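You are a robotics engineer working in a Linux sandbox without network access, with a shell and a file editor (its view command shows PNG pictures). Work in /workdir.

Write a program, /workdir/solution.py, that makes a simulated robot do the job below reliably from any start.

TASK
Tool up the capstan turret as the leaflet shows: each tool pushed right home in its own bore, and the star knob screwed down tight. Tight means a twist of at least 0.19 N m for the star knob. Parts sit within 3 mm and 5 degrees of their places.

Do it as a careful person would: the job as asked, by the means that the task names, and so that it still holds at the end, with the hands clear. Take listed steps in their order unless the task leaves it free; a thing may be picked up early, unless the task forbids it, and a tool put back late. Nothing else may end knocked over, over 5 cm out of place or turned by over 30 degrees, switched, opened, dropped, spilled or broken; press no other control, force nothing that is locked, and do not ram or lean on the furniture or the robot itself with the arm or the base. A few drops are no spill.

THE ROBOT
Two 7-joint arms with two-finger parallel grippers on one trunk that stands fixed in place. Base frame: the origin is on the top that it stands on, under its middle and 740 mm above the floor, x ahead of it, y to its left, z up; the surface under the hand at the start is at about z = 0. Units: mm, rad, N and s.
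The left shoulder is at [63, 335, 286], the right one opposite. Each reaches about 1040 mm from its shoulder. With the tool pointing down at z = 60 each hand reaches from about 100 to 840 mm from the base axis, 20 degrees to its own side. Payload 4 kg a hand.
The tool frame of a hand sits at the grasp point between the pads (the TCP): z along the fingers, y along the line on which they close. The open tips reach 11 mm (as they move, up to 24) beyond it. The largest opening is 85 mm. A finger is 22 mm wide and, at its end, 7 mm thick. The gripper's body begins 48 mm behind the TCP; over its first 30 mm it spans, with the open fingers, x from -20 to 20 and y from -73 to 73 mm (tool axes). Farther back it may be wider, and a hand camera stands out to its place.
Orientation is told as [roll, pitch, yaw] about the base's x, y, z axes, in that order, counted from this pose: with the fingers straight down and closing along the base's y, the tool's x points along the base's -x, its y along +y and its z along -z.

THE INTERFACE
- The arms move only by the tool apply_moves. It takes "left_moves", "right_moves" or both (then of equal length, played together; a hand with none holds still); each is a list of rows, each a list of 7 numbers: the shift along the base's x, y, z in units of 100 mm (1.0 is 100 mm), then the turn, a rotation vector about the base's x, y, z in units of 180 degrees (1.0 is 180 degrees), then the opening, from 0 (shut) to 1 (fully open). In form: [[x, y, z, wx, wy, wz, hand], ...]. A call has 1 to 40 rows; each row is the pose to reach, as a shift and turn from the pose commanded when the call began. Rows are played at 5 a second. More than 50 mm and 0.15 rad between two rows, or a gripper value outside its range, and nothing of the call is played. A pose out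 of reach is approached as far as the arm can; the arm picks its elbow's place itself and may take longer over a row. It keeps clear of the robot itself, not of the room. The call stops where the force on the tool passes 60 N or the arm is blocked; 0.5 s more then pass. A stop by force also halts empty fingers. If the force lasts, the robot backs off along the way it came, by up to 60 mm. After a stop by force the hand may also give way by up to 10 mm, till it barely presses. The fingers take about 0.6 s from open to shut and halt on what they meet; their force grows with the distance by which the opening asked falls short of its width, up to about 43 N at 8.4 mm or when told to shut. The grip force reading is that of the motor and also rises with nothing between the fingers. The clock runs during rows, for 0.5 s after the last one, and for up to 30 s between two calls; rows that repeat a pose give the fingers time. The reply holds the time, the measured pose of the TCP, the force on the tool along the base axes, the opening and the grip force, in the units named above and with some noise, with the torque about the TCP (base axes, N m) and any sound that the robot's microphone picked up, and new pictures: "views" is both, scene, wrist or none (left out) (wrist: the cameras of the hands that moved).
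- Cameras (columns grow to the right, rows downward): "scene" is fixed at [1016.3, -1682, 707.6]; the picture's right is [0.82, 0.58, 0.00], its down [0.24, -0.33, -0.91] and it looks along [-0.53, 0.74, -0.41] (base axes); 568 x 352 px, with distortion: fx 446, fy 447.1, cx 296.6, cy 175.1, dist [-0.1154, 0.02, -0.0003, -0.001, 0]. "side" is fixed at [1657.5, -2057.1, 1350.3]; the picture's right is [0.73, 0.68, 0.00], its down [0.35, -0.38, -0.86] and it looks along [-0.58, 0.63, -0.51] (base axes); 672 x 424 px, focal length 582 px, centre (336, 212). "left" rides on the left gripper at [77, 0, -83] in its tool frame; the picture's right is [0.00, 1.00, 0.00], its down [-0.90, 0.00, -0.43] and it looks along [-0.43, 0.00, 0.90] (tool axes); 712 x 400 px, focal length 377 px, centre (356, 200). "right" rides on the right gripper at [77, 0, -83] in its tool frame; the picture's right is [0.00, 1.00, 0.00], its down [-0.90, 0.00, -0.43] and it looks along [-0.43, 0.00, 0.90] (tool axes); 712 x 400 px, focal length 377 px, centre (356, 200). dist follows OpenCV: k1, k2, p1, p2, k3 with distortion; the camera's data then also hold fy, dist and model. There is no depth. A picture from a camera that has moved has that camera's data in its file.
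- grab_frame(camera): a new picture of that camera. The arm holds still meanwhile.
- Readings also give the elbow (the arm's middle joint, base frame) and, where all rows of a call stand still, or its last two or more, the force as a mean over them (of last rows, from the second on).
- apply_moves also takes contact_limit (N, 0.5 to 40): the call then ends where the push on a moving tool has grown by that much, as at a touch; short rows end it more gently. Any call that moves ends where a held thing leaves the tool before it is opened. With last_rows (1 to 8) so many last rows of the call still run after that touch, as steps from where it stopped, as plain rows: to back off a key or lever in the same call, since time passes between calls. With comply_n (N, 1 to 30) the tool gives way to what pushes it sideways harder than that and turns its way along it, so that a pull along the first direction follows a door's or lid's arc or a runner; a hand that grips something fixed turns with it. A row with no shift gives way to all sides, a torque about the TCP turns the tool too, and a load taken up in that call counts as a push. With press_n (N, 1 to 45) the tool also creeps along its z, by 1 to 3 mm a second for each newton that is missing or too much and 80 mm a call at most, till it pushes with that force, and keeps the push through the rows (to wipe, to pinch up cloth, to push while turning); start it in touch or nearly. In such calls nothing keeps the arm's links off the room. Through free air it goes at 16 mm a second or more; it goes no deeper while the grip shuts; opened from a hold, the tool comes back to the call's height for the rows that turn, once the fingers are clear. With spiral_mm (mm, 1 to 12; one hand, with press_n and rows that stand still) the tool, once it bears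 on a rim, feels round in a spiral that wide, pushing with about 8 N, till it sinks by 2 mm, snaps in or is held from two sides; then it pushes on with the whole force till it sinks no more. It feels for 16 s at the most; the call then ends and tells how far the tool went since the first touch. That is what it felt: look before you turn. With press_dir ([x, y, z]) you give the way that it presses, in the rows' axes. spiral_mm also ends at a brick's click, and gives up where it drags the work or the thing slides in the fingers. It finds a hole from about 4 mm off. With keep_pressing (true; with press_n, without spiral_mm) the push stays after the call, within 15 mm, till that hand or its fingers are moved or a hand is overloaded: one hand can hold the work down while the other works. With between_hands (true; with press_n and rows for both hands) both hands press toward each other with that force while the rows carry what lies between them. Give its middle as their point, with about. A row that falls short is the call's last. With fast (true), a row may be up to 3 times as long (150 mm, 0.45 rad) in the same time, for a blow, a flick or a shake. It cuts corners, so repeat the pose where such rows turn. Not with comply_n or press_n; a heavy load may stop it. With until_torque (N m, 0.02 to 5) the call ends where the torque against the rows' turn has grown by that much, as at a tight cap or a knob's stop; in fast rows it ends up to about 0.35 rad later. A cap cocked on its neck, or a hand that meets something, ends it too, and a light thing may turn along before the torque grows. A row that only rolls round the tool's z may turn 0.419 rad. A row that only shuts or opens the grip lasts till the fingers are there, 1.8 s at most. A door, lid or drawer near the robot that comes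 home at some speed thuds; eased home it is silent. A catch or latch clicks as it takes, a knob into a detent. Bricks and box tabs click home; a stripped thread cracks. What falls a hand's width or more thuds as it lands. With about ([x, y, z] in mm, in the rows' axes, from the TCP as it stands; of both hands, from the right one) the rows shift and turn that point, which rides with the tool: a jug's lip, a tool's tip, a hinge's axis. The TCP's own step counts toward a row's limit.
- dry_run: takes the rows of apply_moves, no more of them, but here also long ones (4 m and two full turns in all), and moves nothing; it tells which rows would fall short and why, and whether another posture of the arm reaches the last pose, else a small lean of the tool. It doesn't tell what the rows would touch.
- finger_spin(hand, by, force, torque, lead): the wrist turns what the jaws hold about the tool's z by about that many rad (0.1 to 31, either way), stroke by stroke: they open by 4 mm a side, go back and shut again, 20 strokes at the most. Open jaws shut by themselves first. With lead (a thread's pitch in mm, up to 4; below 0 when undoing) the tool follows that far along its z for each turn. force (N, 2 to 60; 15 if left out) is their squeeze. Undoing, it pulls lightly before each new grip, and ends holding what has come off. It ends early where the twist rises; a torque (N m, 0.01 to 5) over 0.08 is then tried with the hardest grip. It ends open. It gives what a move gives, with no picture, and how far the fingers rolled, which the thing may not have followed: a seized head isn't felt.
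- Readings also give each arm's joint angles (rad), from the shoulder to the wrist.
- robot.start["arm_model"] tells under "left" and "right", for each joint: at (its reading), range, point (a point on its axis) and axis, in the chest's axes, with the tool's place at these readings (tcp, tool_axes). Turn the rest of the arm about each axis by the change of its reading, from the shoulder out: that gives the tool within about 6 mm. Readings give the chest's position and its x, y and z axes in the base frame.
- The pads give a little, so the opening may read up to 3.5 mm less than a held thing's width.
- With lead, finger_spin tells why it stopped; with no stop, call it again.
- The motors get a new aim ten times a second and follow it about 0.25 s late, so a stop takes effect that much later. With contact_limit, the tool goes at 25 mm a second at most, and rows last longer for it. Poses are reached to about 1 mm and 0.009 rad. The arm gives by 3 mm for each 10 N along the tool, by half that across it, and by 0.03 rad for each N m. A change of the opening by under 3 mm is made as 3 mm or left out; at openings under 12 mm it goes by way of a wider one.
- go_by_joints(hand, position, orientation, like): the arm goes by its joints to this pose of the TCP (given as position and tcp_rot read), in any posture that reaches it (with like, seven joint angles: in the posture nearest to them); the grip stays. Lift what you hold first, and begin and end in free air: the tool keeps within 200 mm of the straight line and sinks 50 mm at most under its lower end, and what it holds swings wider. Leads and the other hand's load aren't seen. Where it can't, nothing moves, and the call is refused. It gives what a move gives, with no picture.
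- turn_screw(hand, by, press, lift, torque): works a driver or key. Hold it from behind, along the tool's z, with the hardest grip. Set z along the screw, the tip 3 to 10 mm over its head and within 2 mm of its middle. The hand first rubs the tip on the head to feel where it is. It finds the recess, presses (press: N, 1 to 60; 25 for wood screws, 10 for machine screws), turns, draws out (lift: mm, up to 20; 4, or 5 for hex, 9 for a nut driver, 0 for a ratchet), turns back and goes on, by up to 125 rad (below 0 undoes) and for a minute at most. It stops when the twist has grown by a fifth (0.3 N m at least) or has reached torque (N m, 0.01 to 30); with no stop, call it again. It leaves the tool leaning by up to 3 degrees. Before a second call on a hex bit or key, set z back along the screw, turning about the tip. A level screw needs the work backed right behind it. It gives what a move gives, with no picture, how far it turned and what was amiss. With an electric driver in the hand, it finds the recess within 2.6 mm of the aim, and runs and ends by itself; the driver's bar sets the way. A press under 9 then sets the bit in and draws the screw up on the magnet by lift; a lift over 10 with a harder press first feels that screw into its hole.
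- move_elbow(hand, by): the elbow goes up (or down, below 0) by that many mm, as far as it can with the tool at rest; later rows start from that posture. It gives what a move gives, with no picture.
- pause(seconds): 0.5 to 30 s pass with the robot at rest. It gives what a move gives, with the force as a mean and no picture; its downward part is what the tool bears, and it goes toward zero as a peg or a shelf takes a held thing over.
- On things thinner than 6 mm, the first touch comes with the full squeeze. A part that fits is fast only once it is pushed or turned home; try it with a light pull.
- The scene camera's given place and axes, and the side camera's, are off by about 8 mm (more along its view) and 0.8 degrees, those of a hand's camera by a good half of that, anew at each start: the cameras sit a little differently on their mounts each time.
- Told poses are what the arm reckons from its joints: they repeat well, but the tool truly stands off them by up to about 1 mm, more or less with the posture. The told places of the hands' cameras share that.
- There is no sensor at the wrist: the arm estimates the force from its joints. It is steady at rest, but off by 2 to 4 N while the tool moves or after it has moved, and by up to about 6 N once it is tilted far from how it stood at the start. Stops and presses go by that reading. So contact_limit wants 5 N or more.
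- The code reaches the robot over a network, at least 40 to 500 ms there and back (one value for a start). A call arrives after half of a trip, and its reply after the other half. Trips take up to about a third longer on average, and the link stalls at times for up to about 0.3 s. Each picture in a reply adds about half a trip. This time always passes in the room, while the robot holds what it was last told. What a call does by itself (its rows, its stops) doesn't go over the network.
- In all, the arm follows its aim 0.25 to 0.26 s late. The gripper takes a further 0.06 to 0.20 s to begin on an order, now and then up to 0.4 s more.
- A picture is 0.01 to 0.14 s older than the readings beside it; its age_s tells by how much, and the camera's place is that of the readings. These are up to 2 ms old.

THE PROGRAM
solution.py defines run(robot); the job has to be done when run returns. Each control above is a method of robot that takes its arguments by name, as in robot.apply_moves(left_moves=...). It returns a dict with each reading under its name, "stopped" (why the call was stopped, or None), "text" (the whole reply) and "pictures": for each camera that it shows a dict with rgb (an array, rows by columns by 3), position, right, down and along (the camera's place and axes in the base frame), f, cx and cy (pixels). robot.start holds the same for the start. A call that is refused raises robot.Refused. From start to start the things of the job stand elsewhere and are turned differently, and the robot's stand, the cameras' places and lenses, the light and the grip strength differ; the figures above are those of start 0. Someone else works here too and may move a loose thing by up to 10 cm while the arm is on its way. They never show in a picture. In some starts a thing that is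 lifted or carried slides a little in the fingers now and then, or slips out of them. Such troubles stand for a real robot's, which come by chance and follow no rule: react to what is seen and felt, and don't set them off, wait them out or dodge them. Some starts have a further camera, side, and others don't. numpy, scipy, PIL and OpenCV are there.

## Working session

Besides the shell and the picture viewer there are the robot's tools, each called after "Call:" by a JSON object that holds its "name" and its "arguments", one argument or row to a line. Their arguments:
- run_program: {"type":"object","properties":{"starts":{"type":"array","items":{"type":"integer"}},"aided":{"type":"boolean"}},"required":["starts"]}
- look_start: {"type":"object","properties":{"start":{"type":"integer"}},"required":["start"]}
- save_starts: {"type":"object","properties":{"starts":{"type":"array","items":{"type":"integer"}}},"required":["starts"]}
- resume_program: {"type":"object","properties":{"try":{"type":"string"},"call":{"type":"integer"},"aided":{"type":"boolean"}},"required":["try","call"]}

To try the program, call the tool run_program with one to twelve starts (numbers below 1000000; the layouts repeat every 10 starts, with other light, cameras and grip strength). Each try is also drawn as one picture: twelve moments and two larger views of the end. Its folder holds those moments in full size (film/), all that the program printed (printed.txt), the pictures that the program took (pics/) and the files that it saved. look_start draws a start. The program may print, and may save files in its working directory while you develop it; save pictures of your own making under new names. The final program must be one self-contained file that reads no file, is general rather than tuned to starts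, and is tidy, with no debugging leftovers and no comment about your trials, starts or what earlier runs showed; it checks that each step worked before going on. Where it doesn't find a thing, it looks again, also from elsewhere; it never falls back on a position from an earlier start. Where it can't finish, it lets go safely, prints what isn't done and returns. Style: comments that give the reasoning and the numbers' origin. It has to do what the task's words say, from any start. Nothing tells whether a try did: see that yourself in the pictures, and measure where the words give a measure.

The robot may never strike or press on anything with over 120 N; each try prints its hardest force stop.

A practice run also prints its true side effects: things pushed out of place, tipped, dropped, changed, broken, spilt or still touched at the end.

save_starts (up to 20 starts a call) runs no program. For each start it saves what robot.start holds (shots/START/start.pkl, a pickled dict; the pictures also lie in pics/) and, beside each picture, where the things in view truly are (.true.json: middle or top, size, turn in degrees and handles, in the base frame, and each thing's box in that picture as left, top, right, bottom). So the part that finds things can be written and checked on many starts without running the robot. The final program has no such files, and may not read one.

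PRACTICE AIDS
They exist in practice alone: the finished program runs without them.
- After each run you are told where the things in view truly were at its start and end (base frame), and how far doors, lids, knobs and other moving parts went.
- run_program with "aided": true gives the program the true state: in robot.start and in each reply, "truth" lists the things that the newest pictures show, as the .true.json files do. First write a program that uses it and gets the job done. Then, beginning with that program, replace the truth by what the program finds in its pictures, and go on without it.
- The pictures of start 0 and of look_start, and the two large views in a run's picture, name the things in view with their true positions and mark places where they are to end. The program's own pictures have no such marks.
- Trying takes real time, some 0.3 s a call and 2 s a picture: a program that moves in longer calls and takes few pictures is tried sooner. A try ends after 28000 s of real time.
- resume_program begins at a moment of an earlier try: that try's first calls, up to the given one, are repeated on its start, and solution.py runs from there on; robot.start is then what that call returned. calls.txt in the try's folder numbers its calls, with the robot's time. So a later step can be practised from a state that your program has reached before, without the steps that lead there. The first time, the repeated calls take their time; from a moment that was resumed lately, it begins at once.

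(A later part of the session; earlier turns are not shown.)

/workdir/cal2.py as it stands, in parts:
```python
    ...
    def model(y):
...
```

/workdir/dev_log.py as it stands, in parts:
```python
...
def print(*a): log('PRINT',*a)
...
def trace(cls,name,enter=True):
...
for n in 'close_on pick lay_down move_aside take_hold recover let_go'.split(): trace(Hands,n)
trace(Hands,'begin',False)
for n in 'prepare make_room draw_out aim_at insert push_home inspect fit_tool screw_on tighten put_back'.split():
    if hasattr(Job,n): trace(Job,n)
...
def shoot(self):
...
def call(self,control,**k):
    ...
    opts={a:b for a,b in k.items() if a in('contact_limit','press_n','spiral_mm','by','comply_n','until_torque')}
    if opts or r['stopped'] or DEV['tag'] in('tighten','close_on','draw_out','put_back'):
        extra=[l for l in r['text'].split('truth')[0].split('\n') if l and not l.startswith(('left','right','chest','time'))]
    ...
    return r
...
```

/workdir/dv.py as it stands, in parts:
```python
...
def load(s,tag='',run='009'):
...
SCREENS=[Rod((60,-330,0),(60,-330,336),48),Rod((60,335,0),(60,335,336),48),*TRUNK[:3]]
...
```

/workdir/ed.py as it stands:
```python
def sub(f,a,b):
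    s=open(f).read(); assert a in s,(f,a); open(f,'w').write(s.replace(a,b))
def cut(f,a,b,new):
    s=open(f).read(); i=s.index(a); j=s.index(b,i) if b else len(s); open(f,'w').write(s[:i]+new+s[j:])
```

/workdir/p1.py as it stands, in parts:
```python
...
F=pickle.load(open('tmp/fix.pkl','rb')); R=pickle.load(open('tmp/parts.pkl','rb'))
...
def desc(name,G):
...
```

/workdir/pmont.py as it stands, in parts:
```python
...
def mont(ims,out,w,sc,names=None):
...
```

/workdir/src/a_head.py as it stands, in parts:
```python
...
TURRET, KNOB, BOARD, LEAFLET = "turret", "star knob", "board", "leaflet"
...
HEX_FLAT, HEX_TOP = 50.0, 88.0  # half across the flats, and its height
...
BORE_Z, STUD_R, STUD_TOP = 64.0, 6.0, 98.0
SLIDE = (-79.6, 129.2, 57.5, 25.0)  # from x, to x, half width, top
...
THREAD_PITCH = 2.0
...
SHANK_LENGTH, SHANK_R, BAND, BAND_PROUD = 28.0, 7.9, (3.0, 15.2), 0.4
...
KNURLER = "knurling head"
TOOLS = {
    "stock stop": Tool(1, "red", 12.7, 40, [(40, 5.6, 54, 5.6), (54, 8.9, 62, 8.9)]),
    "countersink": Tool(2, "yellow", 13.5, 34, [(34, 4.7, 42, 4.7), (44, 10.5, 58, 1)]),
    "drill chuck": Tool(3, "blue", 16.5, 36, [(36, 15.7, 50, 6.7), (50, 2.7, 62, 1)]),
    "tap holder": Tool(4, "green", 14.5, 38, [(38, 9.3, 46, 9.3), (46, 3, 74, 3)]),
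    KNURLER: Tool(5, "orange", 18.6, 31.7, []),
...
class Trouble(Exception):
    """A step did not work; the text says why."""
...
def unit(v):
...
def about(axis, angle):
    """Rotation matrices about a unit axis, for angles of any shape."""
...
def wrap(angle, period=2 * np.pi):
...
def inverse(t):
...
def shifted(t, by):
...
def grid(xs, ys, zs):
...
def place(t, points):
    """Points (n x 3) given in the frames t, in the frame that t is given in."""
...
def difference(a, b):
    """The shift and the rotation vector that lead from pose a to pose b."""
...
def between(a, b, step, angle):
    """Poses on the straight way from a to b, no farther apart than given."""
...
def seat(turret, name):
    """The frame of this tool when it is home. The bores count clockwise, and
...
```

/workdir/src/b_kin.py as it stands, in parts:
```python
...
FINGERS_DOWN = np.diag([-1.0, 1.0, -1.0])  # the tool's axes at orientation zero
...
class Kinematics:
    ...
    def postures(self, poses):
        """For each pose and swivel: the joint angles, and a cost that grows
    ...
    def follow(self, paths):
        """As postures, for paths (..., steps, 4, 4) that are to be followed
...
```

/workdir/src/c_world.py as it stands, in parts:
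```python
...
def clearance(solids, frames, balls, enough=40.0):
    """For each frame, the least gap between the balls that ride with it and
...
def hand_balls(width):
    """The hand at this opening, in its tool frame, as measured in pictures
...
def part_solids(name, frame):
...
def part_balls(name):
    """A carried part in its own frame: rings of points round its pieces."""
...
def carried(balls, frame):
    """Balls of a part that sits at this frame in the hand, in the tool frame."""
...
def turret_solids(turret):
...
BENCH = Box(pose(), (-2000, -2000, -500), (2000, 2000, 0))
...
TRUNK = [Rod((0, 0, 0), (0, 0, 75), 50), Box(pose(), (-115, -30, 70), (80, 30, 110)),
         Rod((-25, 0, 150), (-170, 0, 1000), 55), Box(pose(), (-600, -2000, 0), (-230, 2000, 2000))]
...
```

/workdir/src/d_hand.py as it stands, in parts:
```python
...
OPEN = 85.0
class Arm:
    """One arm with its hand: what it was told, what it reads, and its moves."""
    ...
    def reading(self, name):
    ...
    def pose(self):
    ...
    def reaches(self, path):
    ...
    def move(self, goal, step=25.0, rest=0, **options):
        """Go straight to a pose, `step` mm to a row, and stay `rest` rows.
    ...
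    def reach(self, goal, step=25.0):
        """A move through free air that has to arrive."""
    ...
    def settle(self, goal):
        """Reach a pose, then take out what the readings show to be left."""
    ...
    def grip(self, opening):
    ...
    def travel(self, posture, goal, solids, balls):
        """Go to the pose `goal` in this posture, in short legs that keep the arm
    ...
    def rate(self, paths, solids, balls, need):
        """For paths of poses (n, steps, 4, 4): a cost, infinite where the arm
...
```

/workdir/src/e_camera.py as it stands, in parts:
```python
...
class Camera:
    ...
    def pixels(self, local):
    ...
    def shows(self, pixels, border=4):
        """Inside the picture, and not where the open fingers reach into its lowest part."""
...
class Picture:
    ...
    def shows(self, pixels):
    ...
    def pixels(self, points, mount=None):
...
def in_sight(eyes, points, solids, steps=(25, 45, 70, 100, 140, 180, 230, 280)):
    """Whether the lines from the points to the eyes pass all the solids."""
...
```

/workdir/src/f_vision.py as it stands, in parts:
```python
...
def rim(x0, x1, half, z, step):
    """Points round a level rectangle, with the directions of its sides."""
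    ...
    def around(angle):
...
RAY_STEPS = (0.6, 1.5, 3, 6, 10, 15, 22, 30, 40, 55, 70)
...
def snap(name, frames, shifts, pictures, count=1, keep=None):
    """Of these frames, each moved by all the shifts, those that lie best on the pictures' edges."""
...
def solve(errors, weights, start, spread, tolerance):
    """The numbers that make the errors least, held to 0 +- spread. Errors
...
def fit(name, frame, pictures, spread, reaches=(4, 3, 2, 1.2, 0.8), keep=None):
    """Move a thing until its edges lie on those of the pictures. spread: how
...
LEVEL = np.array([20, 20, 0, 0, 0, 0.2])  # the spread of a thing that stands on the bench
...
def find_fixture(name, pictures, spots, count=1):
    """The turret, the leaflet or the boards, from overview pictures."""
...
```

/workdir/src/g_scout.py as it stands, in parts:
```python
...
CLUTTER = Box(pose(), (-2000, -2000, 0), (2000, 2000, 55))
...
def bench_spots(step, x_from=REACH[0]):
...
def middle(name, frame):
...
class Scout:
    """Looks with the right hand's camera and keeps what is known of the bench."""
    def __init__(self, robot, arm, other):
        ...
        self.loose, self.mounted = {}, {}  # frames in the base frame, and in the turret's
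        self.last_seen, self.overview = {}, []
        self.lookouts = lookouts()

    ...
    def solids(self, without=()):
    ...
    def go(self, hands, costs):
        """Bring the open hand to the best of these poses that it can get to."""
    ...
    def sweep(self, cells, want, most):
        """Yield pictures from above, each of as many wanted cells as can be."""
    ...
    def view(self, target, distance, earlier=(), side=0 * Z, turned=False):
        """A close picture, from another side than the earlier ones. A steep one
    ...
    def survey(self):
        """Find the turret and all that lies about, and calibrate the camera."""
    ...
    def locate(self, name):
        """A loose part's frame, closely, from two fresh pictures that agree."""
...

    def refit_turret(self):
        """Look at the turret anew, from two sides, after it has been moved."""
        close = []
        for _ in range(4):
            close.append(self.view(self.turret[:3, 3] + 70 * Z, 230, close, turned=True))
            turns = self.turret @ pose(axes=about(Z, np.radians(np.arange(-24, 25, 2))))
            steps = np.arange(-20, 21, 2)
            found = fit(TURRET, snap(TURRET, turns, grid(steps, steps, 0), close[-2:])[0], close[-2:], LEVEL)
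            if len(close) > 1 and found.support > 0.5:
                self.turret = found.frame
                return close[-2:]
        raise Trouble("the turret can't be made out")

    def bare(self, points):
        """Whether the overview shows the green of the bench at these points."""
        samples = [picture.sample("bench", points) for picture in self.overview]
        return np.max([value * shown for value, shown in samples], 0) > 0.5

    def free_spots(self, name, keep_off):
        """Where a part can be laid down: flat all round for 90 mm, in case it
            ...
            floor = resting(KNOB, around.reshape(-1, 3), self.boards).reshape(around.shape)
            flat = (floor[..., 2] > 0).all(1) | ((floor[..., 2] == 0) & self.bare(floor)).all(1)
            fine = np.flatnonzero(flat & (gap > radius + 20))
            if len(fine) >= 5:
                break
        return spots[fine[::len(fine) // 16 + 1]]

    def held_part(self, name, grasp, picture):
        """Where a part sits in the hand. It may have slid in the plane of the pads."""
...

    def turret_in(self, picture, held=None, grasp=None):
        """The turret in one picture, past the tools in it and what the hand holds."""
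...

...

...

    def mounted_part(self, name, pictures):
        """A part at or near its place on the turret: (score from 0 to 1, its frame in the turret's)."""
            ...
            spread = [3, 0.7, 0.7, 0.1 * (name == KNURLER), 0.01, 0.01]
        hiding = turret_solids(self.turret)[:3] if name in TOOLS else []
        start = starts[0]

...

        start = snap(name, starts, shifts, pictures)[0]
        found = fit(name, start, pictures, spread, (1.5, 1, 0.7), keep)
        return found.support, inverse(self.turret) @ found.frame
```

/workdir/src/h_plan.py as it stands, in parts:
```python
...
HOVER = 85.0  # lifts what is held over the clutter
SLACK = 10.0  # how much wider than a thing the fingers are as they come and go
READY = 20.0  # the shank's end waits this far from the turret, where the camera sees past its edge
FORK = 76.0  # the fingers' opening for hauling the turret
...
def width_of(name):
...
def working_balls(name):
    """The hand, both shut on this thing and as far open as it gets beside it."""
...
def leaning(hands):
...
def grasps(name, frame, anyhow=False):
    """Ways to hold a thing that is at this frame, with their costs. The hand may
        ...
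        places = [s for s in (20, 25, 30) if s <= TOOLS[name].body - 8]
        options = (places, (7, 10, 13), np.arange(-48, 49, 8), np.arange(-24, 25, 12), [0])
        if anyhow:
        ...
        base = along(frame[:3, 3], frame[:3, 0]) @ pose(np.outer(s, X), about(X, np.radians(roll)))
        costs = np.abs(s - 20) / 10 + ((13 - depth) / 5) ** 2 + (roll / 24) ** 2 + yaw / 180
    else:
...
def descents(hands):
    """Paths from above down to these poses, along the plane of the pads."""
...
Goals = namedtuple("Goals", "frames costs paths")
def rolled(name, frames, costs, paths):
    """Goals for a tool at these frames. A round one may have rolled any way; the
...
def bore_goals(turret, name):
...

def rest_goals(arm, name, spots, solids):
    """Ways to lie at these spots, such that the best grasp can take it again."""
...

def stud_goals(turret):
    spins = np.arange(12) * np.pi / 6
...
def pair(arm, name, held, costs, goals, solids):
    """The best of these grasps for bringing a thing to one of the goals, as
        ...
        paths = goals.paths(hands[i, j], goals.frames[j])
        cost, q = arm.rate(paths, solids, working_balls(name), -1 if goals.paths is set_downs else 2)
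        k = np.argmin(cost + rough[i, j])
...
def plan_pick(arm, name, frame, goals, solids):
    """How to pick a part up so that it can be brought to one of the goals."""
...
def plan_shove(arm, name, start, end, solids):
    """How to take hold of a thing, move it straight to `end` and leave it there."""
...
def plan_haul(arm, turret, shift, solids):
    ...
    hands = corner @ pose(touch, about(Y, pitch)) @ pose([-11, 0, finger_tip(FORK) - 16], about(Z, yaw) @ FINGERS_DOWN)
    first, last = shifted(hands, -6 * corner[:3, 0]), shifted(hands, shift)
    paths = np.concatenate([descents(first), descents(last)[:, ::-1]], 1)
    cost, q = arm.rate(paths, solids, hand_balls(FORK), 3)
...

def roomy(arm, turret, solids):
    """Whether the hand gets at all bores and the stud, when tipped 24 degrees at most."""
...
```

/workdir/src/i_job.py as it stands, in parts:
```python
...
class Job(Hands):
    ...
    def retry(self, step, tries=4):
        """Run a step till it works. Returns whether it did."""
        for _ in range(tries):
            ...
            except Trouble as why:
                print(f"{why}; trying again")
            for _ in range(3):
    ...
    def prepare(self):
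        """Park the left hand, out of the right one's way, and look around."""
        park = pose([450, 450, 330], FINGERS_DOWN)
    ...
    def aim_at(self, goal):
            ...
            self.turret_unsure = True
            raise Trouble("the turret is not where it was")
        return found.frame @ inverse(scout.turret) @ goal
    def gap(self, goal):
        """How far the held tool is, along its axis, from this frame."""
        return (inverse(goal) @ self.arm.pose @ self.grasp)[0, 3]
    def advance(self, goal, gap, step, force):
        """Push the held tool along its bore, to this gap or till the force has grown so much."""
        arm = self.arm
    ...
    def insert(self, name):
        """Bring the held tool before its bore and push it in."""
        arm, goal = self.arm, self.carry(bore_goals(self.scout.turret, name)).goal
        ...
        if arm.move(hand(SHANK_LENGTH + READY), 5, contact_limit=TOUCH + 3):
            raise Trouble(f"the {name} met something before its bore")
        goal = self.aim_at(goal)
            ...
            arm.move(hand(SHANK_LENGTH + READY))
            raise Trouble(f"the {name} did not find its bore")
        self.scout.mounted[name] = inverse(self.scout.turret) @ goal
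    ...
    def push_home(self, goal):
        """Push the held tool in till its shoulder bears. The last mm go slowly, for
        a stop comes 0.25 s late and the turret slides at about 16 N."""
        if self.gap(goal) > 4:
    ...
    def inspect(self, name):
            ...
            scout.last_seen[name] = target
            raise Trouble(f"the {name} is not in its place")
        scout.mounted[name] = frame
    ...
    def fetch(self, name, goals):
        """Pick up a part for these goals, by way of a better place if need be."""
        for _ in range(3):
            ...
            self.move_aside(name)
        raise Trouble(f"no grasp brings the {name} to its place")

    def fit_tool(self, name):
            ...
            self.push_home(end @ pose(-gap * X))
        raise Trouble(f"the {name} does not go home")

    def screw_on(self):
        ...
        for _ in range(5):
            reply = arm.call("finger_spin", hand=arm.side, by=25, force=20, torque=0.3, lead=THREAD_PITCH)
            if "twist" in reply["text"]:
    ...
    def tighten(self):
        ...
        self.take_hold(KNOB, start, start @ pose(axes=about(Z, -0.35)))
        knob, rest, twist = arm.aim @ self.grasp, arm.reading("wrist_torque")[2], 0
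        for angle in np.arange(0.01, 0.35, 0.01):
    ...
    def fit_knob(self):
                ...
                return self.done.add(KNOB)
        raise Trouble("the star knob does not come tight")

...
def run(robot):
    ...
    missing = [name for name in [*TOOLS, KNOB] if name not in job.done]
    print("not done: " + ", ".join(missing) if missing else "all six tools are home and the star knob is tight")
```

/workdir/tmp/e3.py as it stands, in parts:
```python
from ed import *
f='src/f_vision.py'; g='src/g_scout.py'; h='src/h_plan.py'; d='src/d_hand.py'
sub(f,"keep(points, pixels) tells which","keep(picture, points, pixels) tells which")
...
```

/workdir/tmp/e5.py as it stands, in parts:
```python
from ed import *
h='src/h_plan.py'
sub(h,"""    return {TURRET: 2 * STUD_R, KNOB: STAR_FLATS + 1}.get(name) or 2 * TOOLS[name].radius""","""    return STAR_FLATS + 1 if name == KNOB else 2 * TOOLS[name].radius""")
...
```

```bash
cd /workdir; cat > tmp/e6.py <<'E'
from ed import *
h='src/h_plan.py'; g='src/g_scout.py'
sub(h,"(places, (7, 10, 13), np","(places, (7, 10, 13, 16), np")
sub(h,"((13 - depth) / 5) ** 2","((16 - depth) / 7) ** 2")
cut(h,"def rest_goals","def stud_goals",'''def rest_goals(arm, name, spots, costs, solids):
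    """Ways to lie at these spots, such that the plainest grasp can take it again."""
    frames = pose(spots[:, None], about(Z, np.arange(12) * np.pi / 6)).reshape(-1, 4, 4)
    held, plain = grasps(name, pose())
    paths = descents(shifted(frames, 8 * Z) @ inverse(held[plain.argmin()]))
    costs = np.repeat(costs, 12) + arm.rate(paths, solids, working_balls(name), 0)[0]
    best = np.argsort(costs)[:min(np.isfinite(costs).sum(), 36)]
    if name == KNOB:
        return Goals(frames[best], costs[best], set_downs)
    return rolled(name, frames[best], costs[best], set_downs)


''')
sub(h,"-1 if goals.paths is set_downs else 2)","2)")
sub(h,"    first, last = shifted(hands, -6 * corner[:3, 0]), shifted(hands, shift)\n    paths = np.concatenate([descents(first), descents(last)[:, ::-1]], 1)",
"""    # The arm gives by about 14 mm under the load.
    first, last = shifted(hands, -6 * corner[:3, 0]), shifted(hands, shift + 14 * unit(shift))
    paths = np.concatenate([descents(first), last[:, None], descents(shifted(first, shift))[:, ::-1]], 1)""")
cut(h,"def roomy(","",'''def accessible(arm, name, turret, solids):
    """Whether the hand gets this part to its place, when tipped 24 degrees at most."""
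    goals = bore_goals(turret, name) if name in TOOLS else stud_goals(turret)
    held, costs = grasps(name, seat(turret, name) if name in TOOLS else goals.frames[0])
    return pair(arm, name, held[costs < 1], costs[costs < 1], goals, solids) is not None


''')
cut(g,"    def refit_turret","    def bare",'''    def refit_turret(self):
        """Find the turret anew after it has moved: near its last place, else anywhere."""
        cells, steps = bench_spots(42) + 20 * Z, np.arange(-39, 40, 3)
        for _ in range(3):
            known, close = self.turret, []
            for _ in range(3):
                close.append(self.view(known[:3, 3] + 70 * Z, 250, close, turned=True))
                turns = known @ pose(axes=about(Z, np.radians(np.arange(-24, 25, 2))))
                start = snap(TURRET, turns, grid(steps, steps, 0), close[-2:])[0]
                self.turret = fit(TURRET, start, close[-2:], LEVEL).frame
                if len(close) > 1 and self.turret_in(close[-2:]).support > 0.55:
                    self.turret_sure = True
                    return close[-2:]
            want = 1 + 30 * np.exp(-(np.linalg.norm(cells - known[:3, 3], axis=1) / 150) ** 2)
            self.turret = [*find_fixture(TURRET, list(self.sweep(cells, want, 5)), bench_spots(10, 60)), known][0]
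        raise Trouble("the turret can't be made out")

''')
sub(g,"        self.last_seen, self.overview = {}, []\n","        self.last_seen, self.overview, self.turret_sure = {}, [], True\n")
sub(g,"            flat = (floor[..., 2] > 0).all(1) | ((floor[..., 2] == 0) & self.bare(floor)).all(1)\n",
"""            flat = ((floor[..., 2] == 0) & self.bare(floor)).all(1)
            if radius < 50:  # the boards come last: they have ribs
                flat |= (floor[..., 2] > 0).all(1)
""")
sub(g,"        return spots[fine[::len(fine) // 16 + 1]]","        return spots[fine[::len(fine) // 30 + 1]]")
cut(g,"    def turret_in","    def mounted_part",'''    def turret_in(self, pictures, held=None, grasp=None):
        """The turret near its known frame, past the tools in it and what the hand holds."""
        hiding = [solid for name, frame in self.mounted.items() for solid in part_solids(name, self.turret @ frame)]
        if held:
            hiding += part_solids(held, self.arm.pose @ grasp)

        def keep(picture, points, pixels):
            free = in_sight(picture.frame()[:3, 3], place(self.turret, points), hiding, np.arange(4, 200, 6))
            return free & picture.shows(pixels) & (pixels[:, 1] < 0.58 * self.camera.size[1] if held else True)

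        return fit(TURRET, self.turret, pictures, [3, 3, 0.7, 0, 0, 0.03], (4, 2, 1, 0.6), keep)

''')
E
PYTHONPATH=. python tmp/e6.py
cat > src/i_hands.py <<'E'
# ------------------------------------------------------------------- handling

TOUCH = 7.0  # N: a push that stands out from the arm's own error of 2 to 4 N
IN_VIEW = 0.4  # the support of a thing whose edges are where they should be


class Hands:
    """Taking hold of things, carrying them and letting them go."""

    def __init__(self, robot):
        self.arm, self.other = Arm(robot, "right"), Arm(robot, "left")
        self.scout = Scout(robot, self.arm, self.other)
        self.held = self.grasp = self.look = None
        self.keep_off = []  # places that the turret will need

    def begin(self, planner):
        """Make a plan and go to its start. The robot may turn down a pose that
        the model allows; that one is barred, and the plan is made again."""
        arm, balls = self.arm, hand_balls(width_of(self.held) if self.held else OPEN)
        if self.held:
            balls = np.vstack([balls, carried(part_balls(self.held), self.grasp)])
        for _ in range(8):
            plan = planner()
            if plan is None:
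                break
            if arm.travel(plan.posture, plan.path[0], self.scout.solids() + [CLUTTER], balls):
                arm.settle(plan.path[0])
                if arm.reaches(plan.path):
                    return plan
            arm.barred.append(plan.path[0])
        return None

    def rise(self):
        self.arm.reach(descents(self.arm.aim)[0])

    def close_on(self, name, frame, grasp):
        """From above a part, with open fingers: see that it is still there, and grip it."""
        arm, scout, picture = self.arm, self.scout, self.scout.shoot()
        found = fit(name, frame, [picture], [1.5, 1.5, 0.3, 0, 0, 0.02], (2.5, 1.5, 0.8),
                    scout.past_turret(frame))
        if found.support < IN_VIEW - 0.05 or np.linalg.norm(difference(frame, found.frame)[0]) > 3:
            raise Trouble(f"the {name} is not where it was")
        hand = found.frame @ inverse(grasp)
        arm.grip(width_of(name) + SLACK)
        arm.move(descents(hand)[0])
        if arm.move(hand, 5, contact_limit=TOUCH + 3) and np.linalg.norm(difference(arm.pose, hand)[0]) > 2.5:
            raise Trouble(f"the fingers met something beside the {name}")
        arm.grip(0)
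        if abs(arm.width - width_of(name)) > 5.5:
            arm.grip(width_of(name) + SLACK)
            raise Trouble(f"the fingers did not close on the {name} as they should")
        self.held, self.grasp = name, inverse(arm.pose) @ found.frame
        self.grasp[1, 3] = grasp[1, 3]  # the pads centre it

    def pick(self, name, goals):
        """Pick up a loose part so that it can go to one of the goals. False if no grasp allows that."""
        scout, frame = self.scout, self.scout.loose[name]
        plan = self.begin(lambda: plan_pick(self.arm, name, frame, goals, scout.solids([name])))
        if plan is None:
            return False
        self.close_on(name, frame, plan.grasp)
        del scout.loose[name]
        self.look = scout.held_part(name, self.grasp, scout.shoot()).frame
        self.rise()
        return True

    def watch(self, picture):
        """Follow the held part if it has slid. One picture is unsure by a mm along
        its line of sight, so only a clear change from the first look counts."""
        found, points = self.scout.held_part(self.held, self.look, picture), part_balls(self.held)[:, :3]
        if self.arm.width < 3 or found.support < IN_VIEW - 0.05:
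            raise Trouble(f"the {self.held} has slipped")
        if np.linalg.norm(place(found.frame, points) - place(self.look, points), axis=1).mean() > 1.5:
            self.grasp, self.look = found.frame @ inverse(self.look) @ self.grasp, found.frame

    def carry(self, goals):
        plan = self.begin(lambda: pair(self.arm, self.held, self.grasp[None], np.zeros(1), goals, self.scout.solids()))
        if plan is None:
            raise Trouble(f"the {self.held} can't be brought to its place as it is held")
        return plan

    def let_go(self):
        name, self.held = self.held, None
        self.arm.grip(max(self.arm.width + 2, width_of(name)) + SLACK - 2)
        self.rise()
        self.arm.grip(OPEN)

    def resting_places(self, name, near, above=3):
        """Goals a little above free spots; the rest of the way down is felt."""
        scout = self.scout
        spots = scout.free_spots(name, [scout.turret[:3, 3], *self.keep_off])
        if not len(spots):
            raise Trouble(f"there is no room to lay the {name} down")
        costs = np.linalg.norm(spots - near, axis=1) / 200
        return rest_goals(self.arm, name, spots + above * Z, costs, scout.solids([name]))

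    def lower(self, height):
        """Go down till the held part is felt to rest, slowly from this height on, and leave it there."""
        arm = self.arm
        if not arm.move(shifted(arm.aim, -max(height - 12, 0) * Z), 5, contact_limit=TOUCH):
            arm.move(shifted(arm.aim, -50 * Z), 1.3, contact_limit=TOUCH - 1)
        if arm.width < 3:
            raise Trouble(f"the {self.held} has slipped")
        self.scout.loose[self.held] = arm.pose @ self.grasp
        self.let_go()

    def lay_down(self, goals):
        path = self.carry(goals).path
        if not self.arm.move(path[1], 5, contact_limit=TOUCH):
            return self.lower(path[1, 2, 3] - path[-1, 2, 3])
        self.lower(0)

    def move_aside(self, name):
        """Lay a loose part where it is out of the way and easy to take. False if the fingers can't get at it."""
        goals = self.resting_places(name, self.scout.loose[name][:3, 3])
        if not self.pick(name, goals):
            return False
        self.lay_down(goals)
        return True

    def take_hold(self, name, end):
        """Grip a part on the turret, to move it to another frame."""
        scout, start = self.scout, self.scout.turret @ self.scout.mounted[name]
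        plan = self.begin(lambda: plan_shove(self.arm, name, start, end, scout.solids([name])))
        if plan is None:
            raise Trouble(f"the fingers find no way to the {name}")
        self.close_on(name, start, plan.grasp)

    def recover(self):
        """After a step that failed: get the hand up, empty and open."""
        arm, name = self.arm, self.held
        arm.aim = arm.pose
        if name and (arm.width < 3 or name in self.scout.mounted):
            self.scout.last_seen[name] = (arm.pose @ self.grasp)[:3, 3]
            self.held = None
            arm.grip(width_of(name) + SLACK)
        up = unit(descents(arm.aim)[0, :3, 3] - arm.aim[:3, 3])
        arm.move(shifted(arm.aim, up * np.clip(165 - arm.aim[2, 3], 0, HOVER)))
        if self.held:
            try:
                self.lay_down(self.resting_places(name, arm.aim[:3, 3], 20))
            except Trouble:
                if not self.held or arm.width < 3:
                    raise
                self.lower(arm.pose[2, 3] - 45)  # wherever it is: better than to let it fall
        arm.grip(OPEN)


E
cat > src/j_job.py <<'E'
# -------------------------------------------------------------------- the job

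HOME = 1.5  # mm that a part may be seen off its place; 3 are allowed
WHEELS_LEVEL = np.radians(3)  # 5 degrees are allowed
TIGHT = 0.7  # N m: the knob is then at its stop, well over the 0.19 asked; the reading is good to 0.1
LEFT_OVER = 38.0  # mm that the turret may end from where it stood; 50 are allowed


class Job(Hands):
    def __init__(self, robot):
        super().__init__(robot)
        self.origin = None  # where the turret stood
        self.done = set()

    def retry(self, step, tries):
        """Run a step till it works. Returns whether it did."""
        for _ in range(tries):
            try:
                if not self.scout.turret_sure:
                    self.scout.refit_turret()
                step()
                return True
            except Trouble as why:
                print(f"{why}; trying again")
            for _ in range(3):
                try:
                    self.recover()
                    break
                except Trouble as why:
                    print(f"{why}; trying again")
        return False

    def prepare(self):
        """Park the left hand, out of the right one's way, and look around."""
        park = pose([450, 450, 330], FINGERS_DOWN)
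        q, cost = self.other.model.postures(park)
        self.other.travel(q[cost.argmin()], park, [BENCH, *TRUNK, *self.arm.solids()], hand_balls(OPEN))
        self.scout.survey()
        self.origin = self.scout.turret[:3, 3]

    # The turret isn't fixed, and may stand so close to the arm's own base that the
    # hand can't get at all its bores. It is then drawn out, and pushed back at the end.

    def sweeps(self, shift, solids):
        """Whether the turret would meet one of the solids if it went so far and a little farther."""
        turret, edge = self.scout.turret, np.vstack([rim(*SLIDE[:3], z, 12)[0] for z in (8, 20)])
        way = between(turret, shifted(turret, shift + 10 * unit(shift)), 10, 1)
        return clearance(solids, way, np.pad(edge, ((0, 0), (0, 1)))).min() < 8

    def room_wanted(self):
        """The least shift of the turret after which the hand gets at all of it, or None."""
        scout, arm = self.scout, self.arm
        fixed = scout.solids([TURRET, *scout.loose])

        def roomy(turret):
            return all(accessible(arm, name, turret, fixed + turret_solids(turret)) for name in [*TOOLS, KNOB])

        if roomy(scout.turret):
            return None
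        out = unit((scout.turret[:3, 3] - arm.model.shoulder) * [1, 1, 0])
        for distance in range(20, 161, 20):
            for way in about(Z, np.array([0, -0.4, 0.4])) @ out:
                shift = way * (distance + 10)  # it comes to stand within 10 mm of the aim
                corners = place(scout.turret, grid(SLIDE[:2], [-SLIDE[2], SLIDE[2]], 0)) + shift
                if (not self.sweeps(shift, fixed[1:]) and scout.bare(corners).any()
                        and roomy(shifted(scout.turret, way * distance))):
                    return shift
        return None

    def make_room(self):
        scout, arm = self.scout, self.arm
        for _ in range(3):
            shift = self.room_wanted()
            if shift is None:
                return
            self.keep_off = [scout.turret[:3, 3] + shift]
            for name in list(scout.loose):
                if self.sweeps(shift, part_solids(name, scout.loose[name])):
                    scout.locate(name)
                    self.move_aside(name)
            plan = self.begin(lambda: plan_haul(arm, scout.turret, shift, scout.solids([TURRET])))
            if plan is None:
                raise Trouble("the fingers find no way behind the turret")
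            scout.turret_sure = False
            arm.grip(FORK)
            if arm.move(plan.path[3], 5, contact_limit=TOUCH + 3):
                raise Trouble("the fingers met something behind the turret")
            arm.move(plan.path[4], 4, contact_limit=40)
            scout.turret = shifted(scout.turret, (difference(plan.path[3], arm.pose)[0] - 6 * unit(shift)) * [1, 1, 0])
            arm.move(shifted(arm.aim, -20 * unit(shift)))
            arm.aim = arm.pose
            self.rise()
            arm.grip(OPEN)
            scout.refit_turret()

    def put_back(self):
        """Push the turret back by its own tools. Each is pushed along its bore, so it stays
        home; the two that point most nearly the right way make up any direction."""
        scout, arm = self.scout, self.arm
        for _ in range(4):
            offset = (scout.turret[:3, 3] - self.origin) * [1, 1, 0]
            if np.linalg.norm(offset) < LEFT_OVER + 6 or len(self.done) <= len(TOOLS):
                return
            back = offset - LEFT_OVER * unit(offset)
            names = sorted(TOOLS, key=lambda name: -seat(scout.turret, name)[:3, 0] @ back)[:2]
            shares = np.linalg.solve(np.transpose([seat(scout.turret, name)[:2, 0] for name in names]), back[:2])
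            name, start = names[shares.argmax()], seat(scout.turret, names[shares.argmax()])
            shift = -start[:3, 0] * shares.max()
            self.take_hold(name, shifted(scout.turret @ scout.mounted[name], shift))
            scout.turret_sure, before = False, arm.pose
            arm.move(shifted(arm.aim, shift + 4 * unit(shift)), 3, contact_limit=30)
            scout.turret = shifted(scout.turret, difference(before, arm.pose)[0] * [1, 1, 0])
            arm.move(shifted(arm.aim, -2 * unit(shift)))
            self.let_go()
            scout.refit_turret()

    def fetch(self, name, goals):
        """Pick up a part for these goals, by way of a better place if need be."""
        scout = self.scout
        for _ in range(4):
            scout.locate(name)
            if self.pick(name, goals):
                return
            if not accessible(self.arm, name, scout.turret, scout.solids([name])):
                crowded = goals.frames[0] @ pose(60 * X)
            elif self.move_aside(name):
                continue
            else:
                crowded = scout.loose[name]
            apart = {other: np.linalg.norm((frame - crowded)[:2, 3]) for other, frame in scout.loose.items()
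                     if other != name}
            other = min(apart, key=apart.get, default=None)
            if other is None or apart[other] > 150:
                break
            scout.locate(other)
            self.move_aside(other)
        raise Trouble(f"no grasp brings the {name} to its place")

    def aim_at(self, goal):
        """Look at the held part and the turret in one picture, so that the errors of
        camera and arm drop out. Returns where a goal on the turret is seen."""
        scout, picture = self.scout, self.scout.shoot()
        self.watch(picture)
        found = scout.turret_in([picture], self.held, self.grasp)
        if len(found.matches[0].points) < 45:  # the camera looks past it
            return goal
        if found.support < IN_VIEW:
            scout.turret_sure = False
            raise Trouble("the turret is not where it was")
        return found.frame @ inverse(scout.turret) @ goal

    def gap(self, goal):
        """How far the held tool is, along its axis, from this frame."""
        return (inverse(goal) @ self.arm.pose @ self.grasp)[0, 3]

    def advance(self, goal, gap, step, force):
        """Push the held tool along its bore, to this gap or till the force has grown so much."""
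        self.arm.move(shifted(self.arm.aim, goal[:3, 0] * (gap - self.gap(goal))), step, contact_limit=force)

    def insert(self, name):
        """Bring the held tool before its bore and push it in."""
        arm, goal = self.arm, self.carry(bore_goals(self.scout.turret, name)).goal

        def hand(gap):
            return goal @ pose(gap * X) @ inverse(self.grasp)

        self.aim_at(goal)
        if arm.move(hand(SHANK_LENGTH + READY), 5, contact_limit=TOUCH + 3):
            raise Trouble(f"the {name} met something before its bore")
        goal = self.aim_at(goal)
        arm.settle(hand(SHANK_LENGTH + 4))
        self.advance(goal, 18, 1.5, TOUCH + 1)
        for width in (2.5, 4):
            if self.gap(goal) > 22:  # on the rim, or wedged at the mouth
                arm.move(arm.aim, rest=2, press_n=10, spiral_mm=width, press_dir=(-goal[:3, 0]).tolist())
        if self.gap(goal) > 22:
            arm.move(hand(SHANK_LENGTH + READY))
            self.scout.turret_sure = False
            raise Trouble(f"the {name} did not find its bore")
        self.scout.mounted[name] = inverse(self.scout.turret) @ goal
        self.push_home(goal)

    def push_home(self, goal):
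        """Push the held tool in till its shoulder bears. The last mm go slowly, for
        a stop comes 0.25 s late and the turret slides at about 16 N."""
        if self.gap(goal) > 4:
            self.advance(goal, 3, 3, TOUCH + 4)
        self.advance(goal, -4, 0.6, TOUCH + 2)
        self.let_go()

    def offsets(self, name):
        """How far a part stands off its place, and the slant of the knurler's wheels."""
        if name == KNOB:
            return self.scout.mounted[name][2, 3] - HEX_TOP, 0
        off = inverse(seat(pose(), name)) @ self.scout.mounted[name]
        return off[0, 3], wrap(np.arctan2(off[2, 1], off[1, 1]), np.pi) * (name == KNURLER)

    def inspect(self, name):
        """Look at a part on the turret from two sides, and return its offsets."""
        scout, pictures = self.scout, []
        frame = scout.turret @ scout.mounted[name]
        for _ in range(2):  # the knurler's wheels and the knob's height show best at a slant
            side = frame[:3, 0] * (2 if name in (KNURLER, KNOB) else 0.5)
            pictures.append(scout.view(middle(name, frame), 180, pictures, side, turned=name == KNOB))
        found = scout.turret_in(pictures)
        if found.support < IN_VIEW:
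            scout.turret_sure = False
            raise Trouble("the turret is not where it was")
        scout.turret = found.frame
        support, scout.mounted[name] = scout.mounted_part(name, pictures)
        if support < IN_VIEW:
            del scout.mounted[name]
            scout.last_seen[name] = frame[:3, 3]
            raise Trouble(f"the {name} is not in its place")
        return self.offsets(name)

    def fit_tool(self, name):
        scout = self.scout
        if name not in scout.mounted:
            self.fetch(name, bore_goals(scout.turret, name))
            self.insert(name)
        for _ in range(6):
            gap, slant = self.inspect(name)
            if gap < HOME and abs(slant) < WHEELS_LEVEL:
                self.done.add(name)
                return
            turned = scout.turret @ scout.mounted[name] @ pose(axes=about(X, -np.clip(slant, -0.7, 0.7)))
            home = turned @ pose(-gap * X)
            self.take_hold(name, home)
            self.arm.move(turned @ inverse(self.grasp), 6)
            self.push_home(home)
        raise Trouble(f"the {name} does not go home")

    def fit_tools(self):
        scout, failures = self.scout, dict.fromkeys(TOOLS, 0)
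        while todo := [name for name in TOOLS if name not in self.done and failures[name] < 5]:
            # Those that lie next to the turret go first: they may be in the way of the others.
            name = min(todo, key=lambda name: (failures[name], np.linalg.norm(
                scout.loose.get(name, pose(1e4 * Z))[:3, 3] - scout.turret[:3, 3])))
            failures[name] += not self.retry(lambda: self.fit_tool(name), 1)

    def set_knob(self):
        """Bring the held knob over the stud and lower it till it is felt to sit there."""
        scout, arm = self.scout, self.arm
        goal = self.carry(stud_goals(scout.turret)).goal

        def hand(height):
            return shifted(goal, (STUD_TOP - HEX_TOP + height) * Z) @ inverse(self.grasp)

        self.aim_at(goal)
        if arm.move(hand(20), 5, contact_limit=TOUCH + 3):
            raise Trouble("the star knob met something above the stud")
        goal = self.aim_at(goal)
        arm.settle(hand(5))
        arm.move(hand(-4), 1, contact_limit=TOUCH - 1)
        scout.mounted[KNOB] = inverse(scout.turret) @ goal

    def spin(self):
        """Run the held knob down its thread: 5 turns, of which a call makes about 2."""
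        arm = self.arm
        for _ in range(4):
            if "twist" in arm.call("finger_spin", hand=arm.side, by=25, force=20, torque=0.3, lead=THREAD_PITCH)["text"]:
                break
        self.let_go()

    def tighten(self):
        """Turn the knob on in small steps. Returns whether the wrist has felt it come tight."""
        arm = self.arm
        knob, rest = arm.aim @ self.grasp, arm.reading("wrist_torque")[2]
        for angle in np.arange(0.01, 0.35, 0.01):
            arm.move(knob @ pose(axes=about(Z, -angle)) @ inverse(self.grasp), rest=1)
            twist = arm.reading("wrist_torque")[2] - rest
            if twist > TIGHT:
                break
        # The arm gives by 0.03 rad for each N m: take that back before the fingers open.
        arm.move(knob @ pose(axes=about(Z, 0.03 * twist - angle)) @ inverse(self.grasp))
        self.let_go()
        return twist > TIGHT

    def fit_knob(self):
        scout = self.scout
        if KNOB not in scout.mounted:
            self.fetch(KNOB, stud_goals(scout.turret))
            self.set_knob()
            self.spin()
        for _ in range(5):
            gap, _ = self.inspect(KNOB)
            self.take_hold(KNOB, scout.turret @ scout.mounted[KNOB] @ pose(axes=about(Z, -0.35)))
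            if gap > HOME:
                self.spin()
            elif self.tighten():
                self.done.add(KNOB)
                return
        raise Trouble("the star knob does not come tight")

    def look_over(self):
        """See that all still holds; this also takes the hand well clear."""
        scout = self.scout
        pictures = scout.refit_turret()
        for name in self.done & set(TOOLS):
            support, frame = scout.mounted_part(name, pictures)
            if support < IN_VIEW - 0.1 or (inverse(seat(pose(), name)) @ frame)[0, 3] > HOME + 0.5:
                self.done.remove(name)
                self.retry(lambda: self.fit_tool(name), 2)
        scout.view(scout.turret[:3, 3] + 70 * Z, 330, turned=True)

    def work(self):
        if self.retry(self.prepare, 2):
            self.retry(self.make_room, 4)
            self.fit_tools()
            self.retry(self.fit_knob, 6)
            self.retry(self.put_back, 3)
            self.retry(self.look_over, 2)


def run(robot):
    job = Job(robot)
    job.work()
    missing = [name for name in [*TOOLS, KNOB] if name not in job.done]
    print("not done: " + ", ".join(missing) if missing else "all six tools are home and the star knob is tight")
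E
rm src/i_job.py
python - <<'E'
from ed import *
g='src/g_scout.py'
cut(g,"        hiding = turret_solids(self.turret)[:3] if name","",'''        start = snap(name, starts, shifts, pictures)[0]
        found = fit(name, start, pictures, spread, (1.5, 1, 0.7), self.past_turret(start))
        return found.support, inverse(self.turret) @ found.frame

    def past_turret(self, frame):
        """Tells which edges of a part at this frame the turret's hexagon doesn't hide."""
        def keep(picture, points, pixels):
            free = in_sight(picture.frame()[:3, 3], place(frame, points), turret_solids(self.turret)[:3], RAY_STEPS)
            return free & picture.shows(pixels)

        return keep


''')
sub('dev_log.py',"'prepare make_room draw_out aim_at insert push_home inspect fit_tool screw_on tighten put_back'","'prepare make_room aim_at insert push_home inspect fit_tool set_knob spin tighten put_back look_over'")
sub('dev_log.py',"trace(Hands,'begin',False)","trace(Hands,'begin',False); trace(Job,'room_wanted',False)")
sub('dev_log.py',"'draw_out'","'make_room'")
E
cat > p3.py <<'E'
exec(open('p1.py').read().split("if __name__")[0])
def job(s):
    sc=scout(s); j=Job.__new__(Job); j.arm,j.other,j.scout,j.keep_off,j.held=sc.arm,sc.other,sc,[],None
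    D=load(s,'survey'); sc.camera.mount=F[s]['mount'] if 'mount' in F[s] else np.zeros(6); sc.overview=[Picture(d,sc.camera,SCREENS) for d in D]
    return j
if __name__=='__main__':
  for s in range(10,20):
    j=job(s); sc=j.scout; arm=j.arm; t0=time.time(); sh=j.room_wanted(); line='%d shift %s %.0fs: '%(s,sh,time.time()-t0); t0=time.time()
    if sh is not None:
        p=plan_haul(arm,sc.turret,sh,sc.solids([TURRET])); line+='haul %s '%(p and round(np.degrees(leaning(p.path[0])))); sc.turret=shifted(sc.turret,sh)
    for n in sorted(TOOLS,key=lambda n:np.linalg.norm(sc.loose[n][:3,3]-sc.turret[:3,3]))+[KNOB]:
        p=plan_pick(arm,n,sc.loose[n],bore_goals(sc.turret,n) if n in TOOLS else stud_goals(sc.turret),sc.solids([n]))
        if p is None:
            p=plan_pick(arm,n,sc.loose[n],j.resting_places(n,sc.loose[n][:3,3]),sc.solids([n])); line+='*%s'%(p and p.goal[:2,3].round())
        line+=n[:3]+' '+(desc(n,p.grasp) if p else 'NONE')+'|'; del sc.loose[n]
        if n in TOOLS: sc.mounted[n]=seat(pose(),n)
    print(line,'%.0fs'%(time.time()-t0))
E
python p3.py
```

```text
10 shift None 2s: cou p0 r0 f0|sto p0 r0 f0|dri p8 r0 f0|die p0 r0 f0|tap p16 r12 f0|knu p-16 r56 f0|sta p0 y0| 4s
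11 shift None 1s: dri p0 r0 f0|die p0 r0 f0|knu p0 r-11 f0|cou p24 r0 f0|sto p0 r-12 f0|*[ 330. -145.]tap p0 r0 f0|sta p0 y0| 3s
12 shift None 1s: cou p0 r0 f0|dri p0 r0 f0|tap p8 r0 f0|knu p-8 r22 f0|sto p-16 r-12 f0|die p0 r0 f0|sta p0 y30| 3s
13 shift [ 88.66 -15.47   0.  ] 5s: haul 44 *Noneknu NONE|sto p0 r0 f0|dri p0 r0 f0|die p0 r0 f0|cou p0 r0 f0|tap p-8 r0 f0|sta p0 y0| 4s
14 shift None 1s: cou p0 r0 f0|tap p0 r0 f0|sto p0 r0 f0|knu p0 r0 f0|die p0 r12 f0|dri p0 r12 f0|sta p0 y0| 4s
15 shift None 1s: knu p0 r178 f0|die p8 r0 f0|dri p0 r0 f0|sto p0 r0 f0|*[ 355. -145.]cou p0 r0 f0|tap p-24 r0 f0|*[ 330. -145.]sta p8 y0| 5s
16 shift None 1s: dri p0 r0 f0|die p0 r0 f0|cou p-24 r0 f0|knu p0 r175 f0|sto p0 r0 f0|tap p32 r0 f0|sta p0 y0| 4s
17 shift None 1s: dri p0 r0 f0|sto p0 r0 f0|knu p-8 r11 f0|cou p8 r0 f0|tap p0 r0 f0|die p0 r-24 f0|sta p0 y0| 3s
18 shift [88.14 18.19  0.  ] 5s: haul 44 sto p0 r0 f0|tap p0 r0 f0|knu p0 r-12 f0|die p0 r-12 f0|cou p0 r0 f0|dri p-8 r0 f0|sta p0 y30| 3s
19 shift [69.89 -3.94  0.  ] 4s: haul 40 tap p0 r0 f0|*Nonecou NONE|knu p32 r12 f0|dri p0 r0 f0|sto p0 r0 f0|die p0 r0 f0|sta p0 y0| 4s
```

```bash
cd /workdir; cat > p4.py <<'E'
exec(open('p3.py').read().split("if __name__")[0])
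j=job(19); sc=j.scout; arm=j.arm; sc.turret=shifted(sc.turret,70*X); n='countersink'; fr=sc.loose[n]; del sc.loose['tap holder']
held,costs=grasps(n,fr,True); paths=descents(fr@inverse(held)); solids=sc.solids([n])
q,c=arm.model.follow(paths); kin=np.isfinite(c).any(1); print(kin.sum(),len(kin), place(inverse(sc.boards[1]),place(fr,np.outer([0,34],X))))
G=np.array([clearance([so],paths,working_balls(n)).min(1) for so in solids+[arm.column]])
g=np.where(kin,G.min(0),-99)
for i in np.argsort(-g)[:8]:
    H=inverse(held[i]); print(desc(n,held[i]),H[:3,3],g[i].round(1),[( (solids+[arm.column])[k].centre.round(),G[k,i].round(1)) for k in np.argsort(G[:,i])[:3]])
d=load(19,'countersink'); mont([cv2.resize(x['rgb'],None,fx=.85,fy=.85) for x in d],'tmp/a.png',2) if False else cv2.imwrite('tmp/a.png',np.hstack([x['rgb'] for x in d])[...,::-1])
E
python p4.py
```

```text
Traceback (most recent call last):
  File "/workdir/p4.py", line 1, in <module>
    exec(open('p3.py').read().split("if __name__")[0])
    ~~~~^^^^^^^^^^^^^^^^^^^^^^^^^^^^^^^^^^^^^^^^^^^^^^
  File "<string>", line 1
    exec(open('p1.py').read().split("
                                    ^
SyntaxError: unterminated string literal (detected at line 1)
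```

View /workdir/tmp/a.png

```text
The path /workdir/tmp/a.png does not exist. Please provide a valid path.
```

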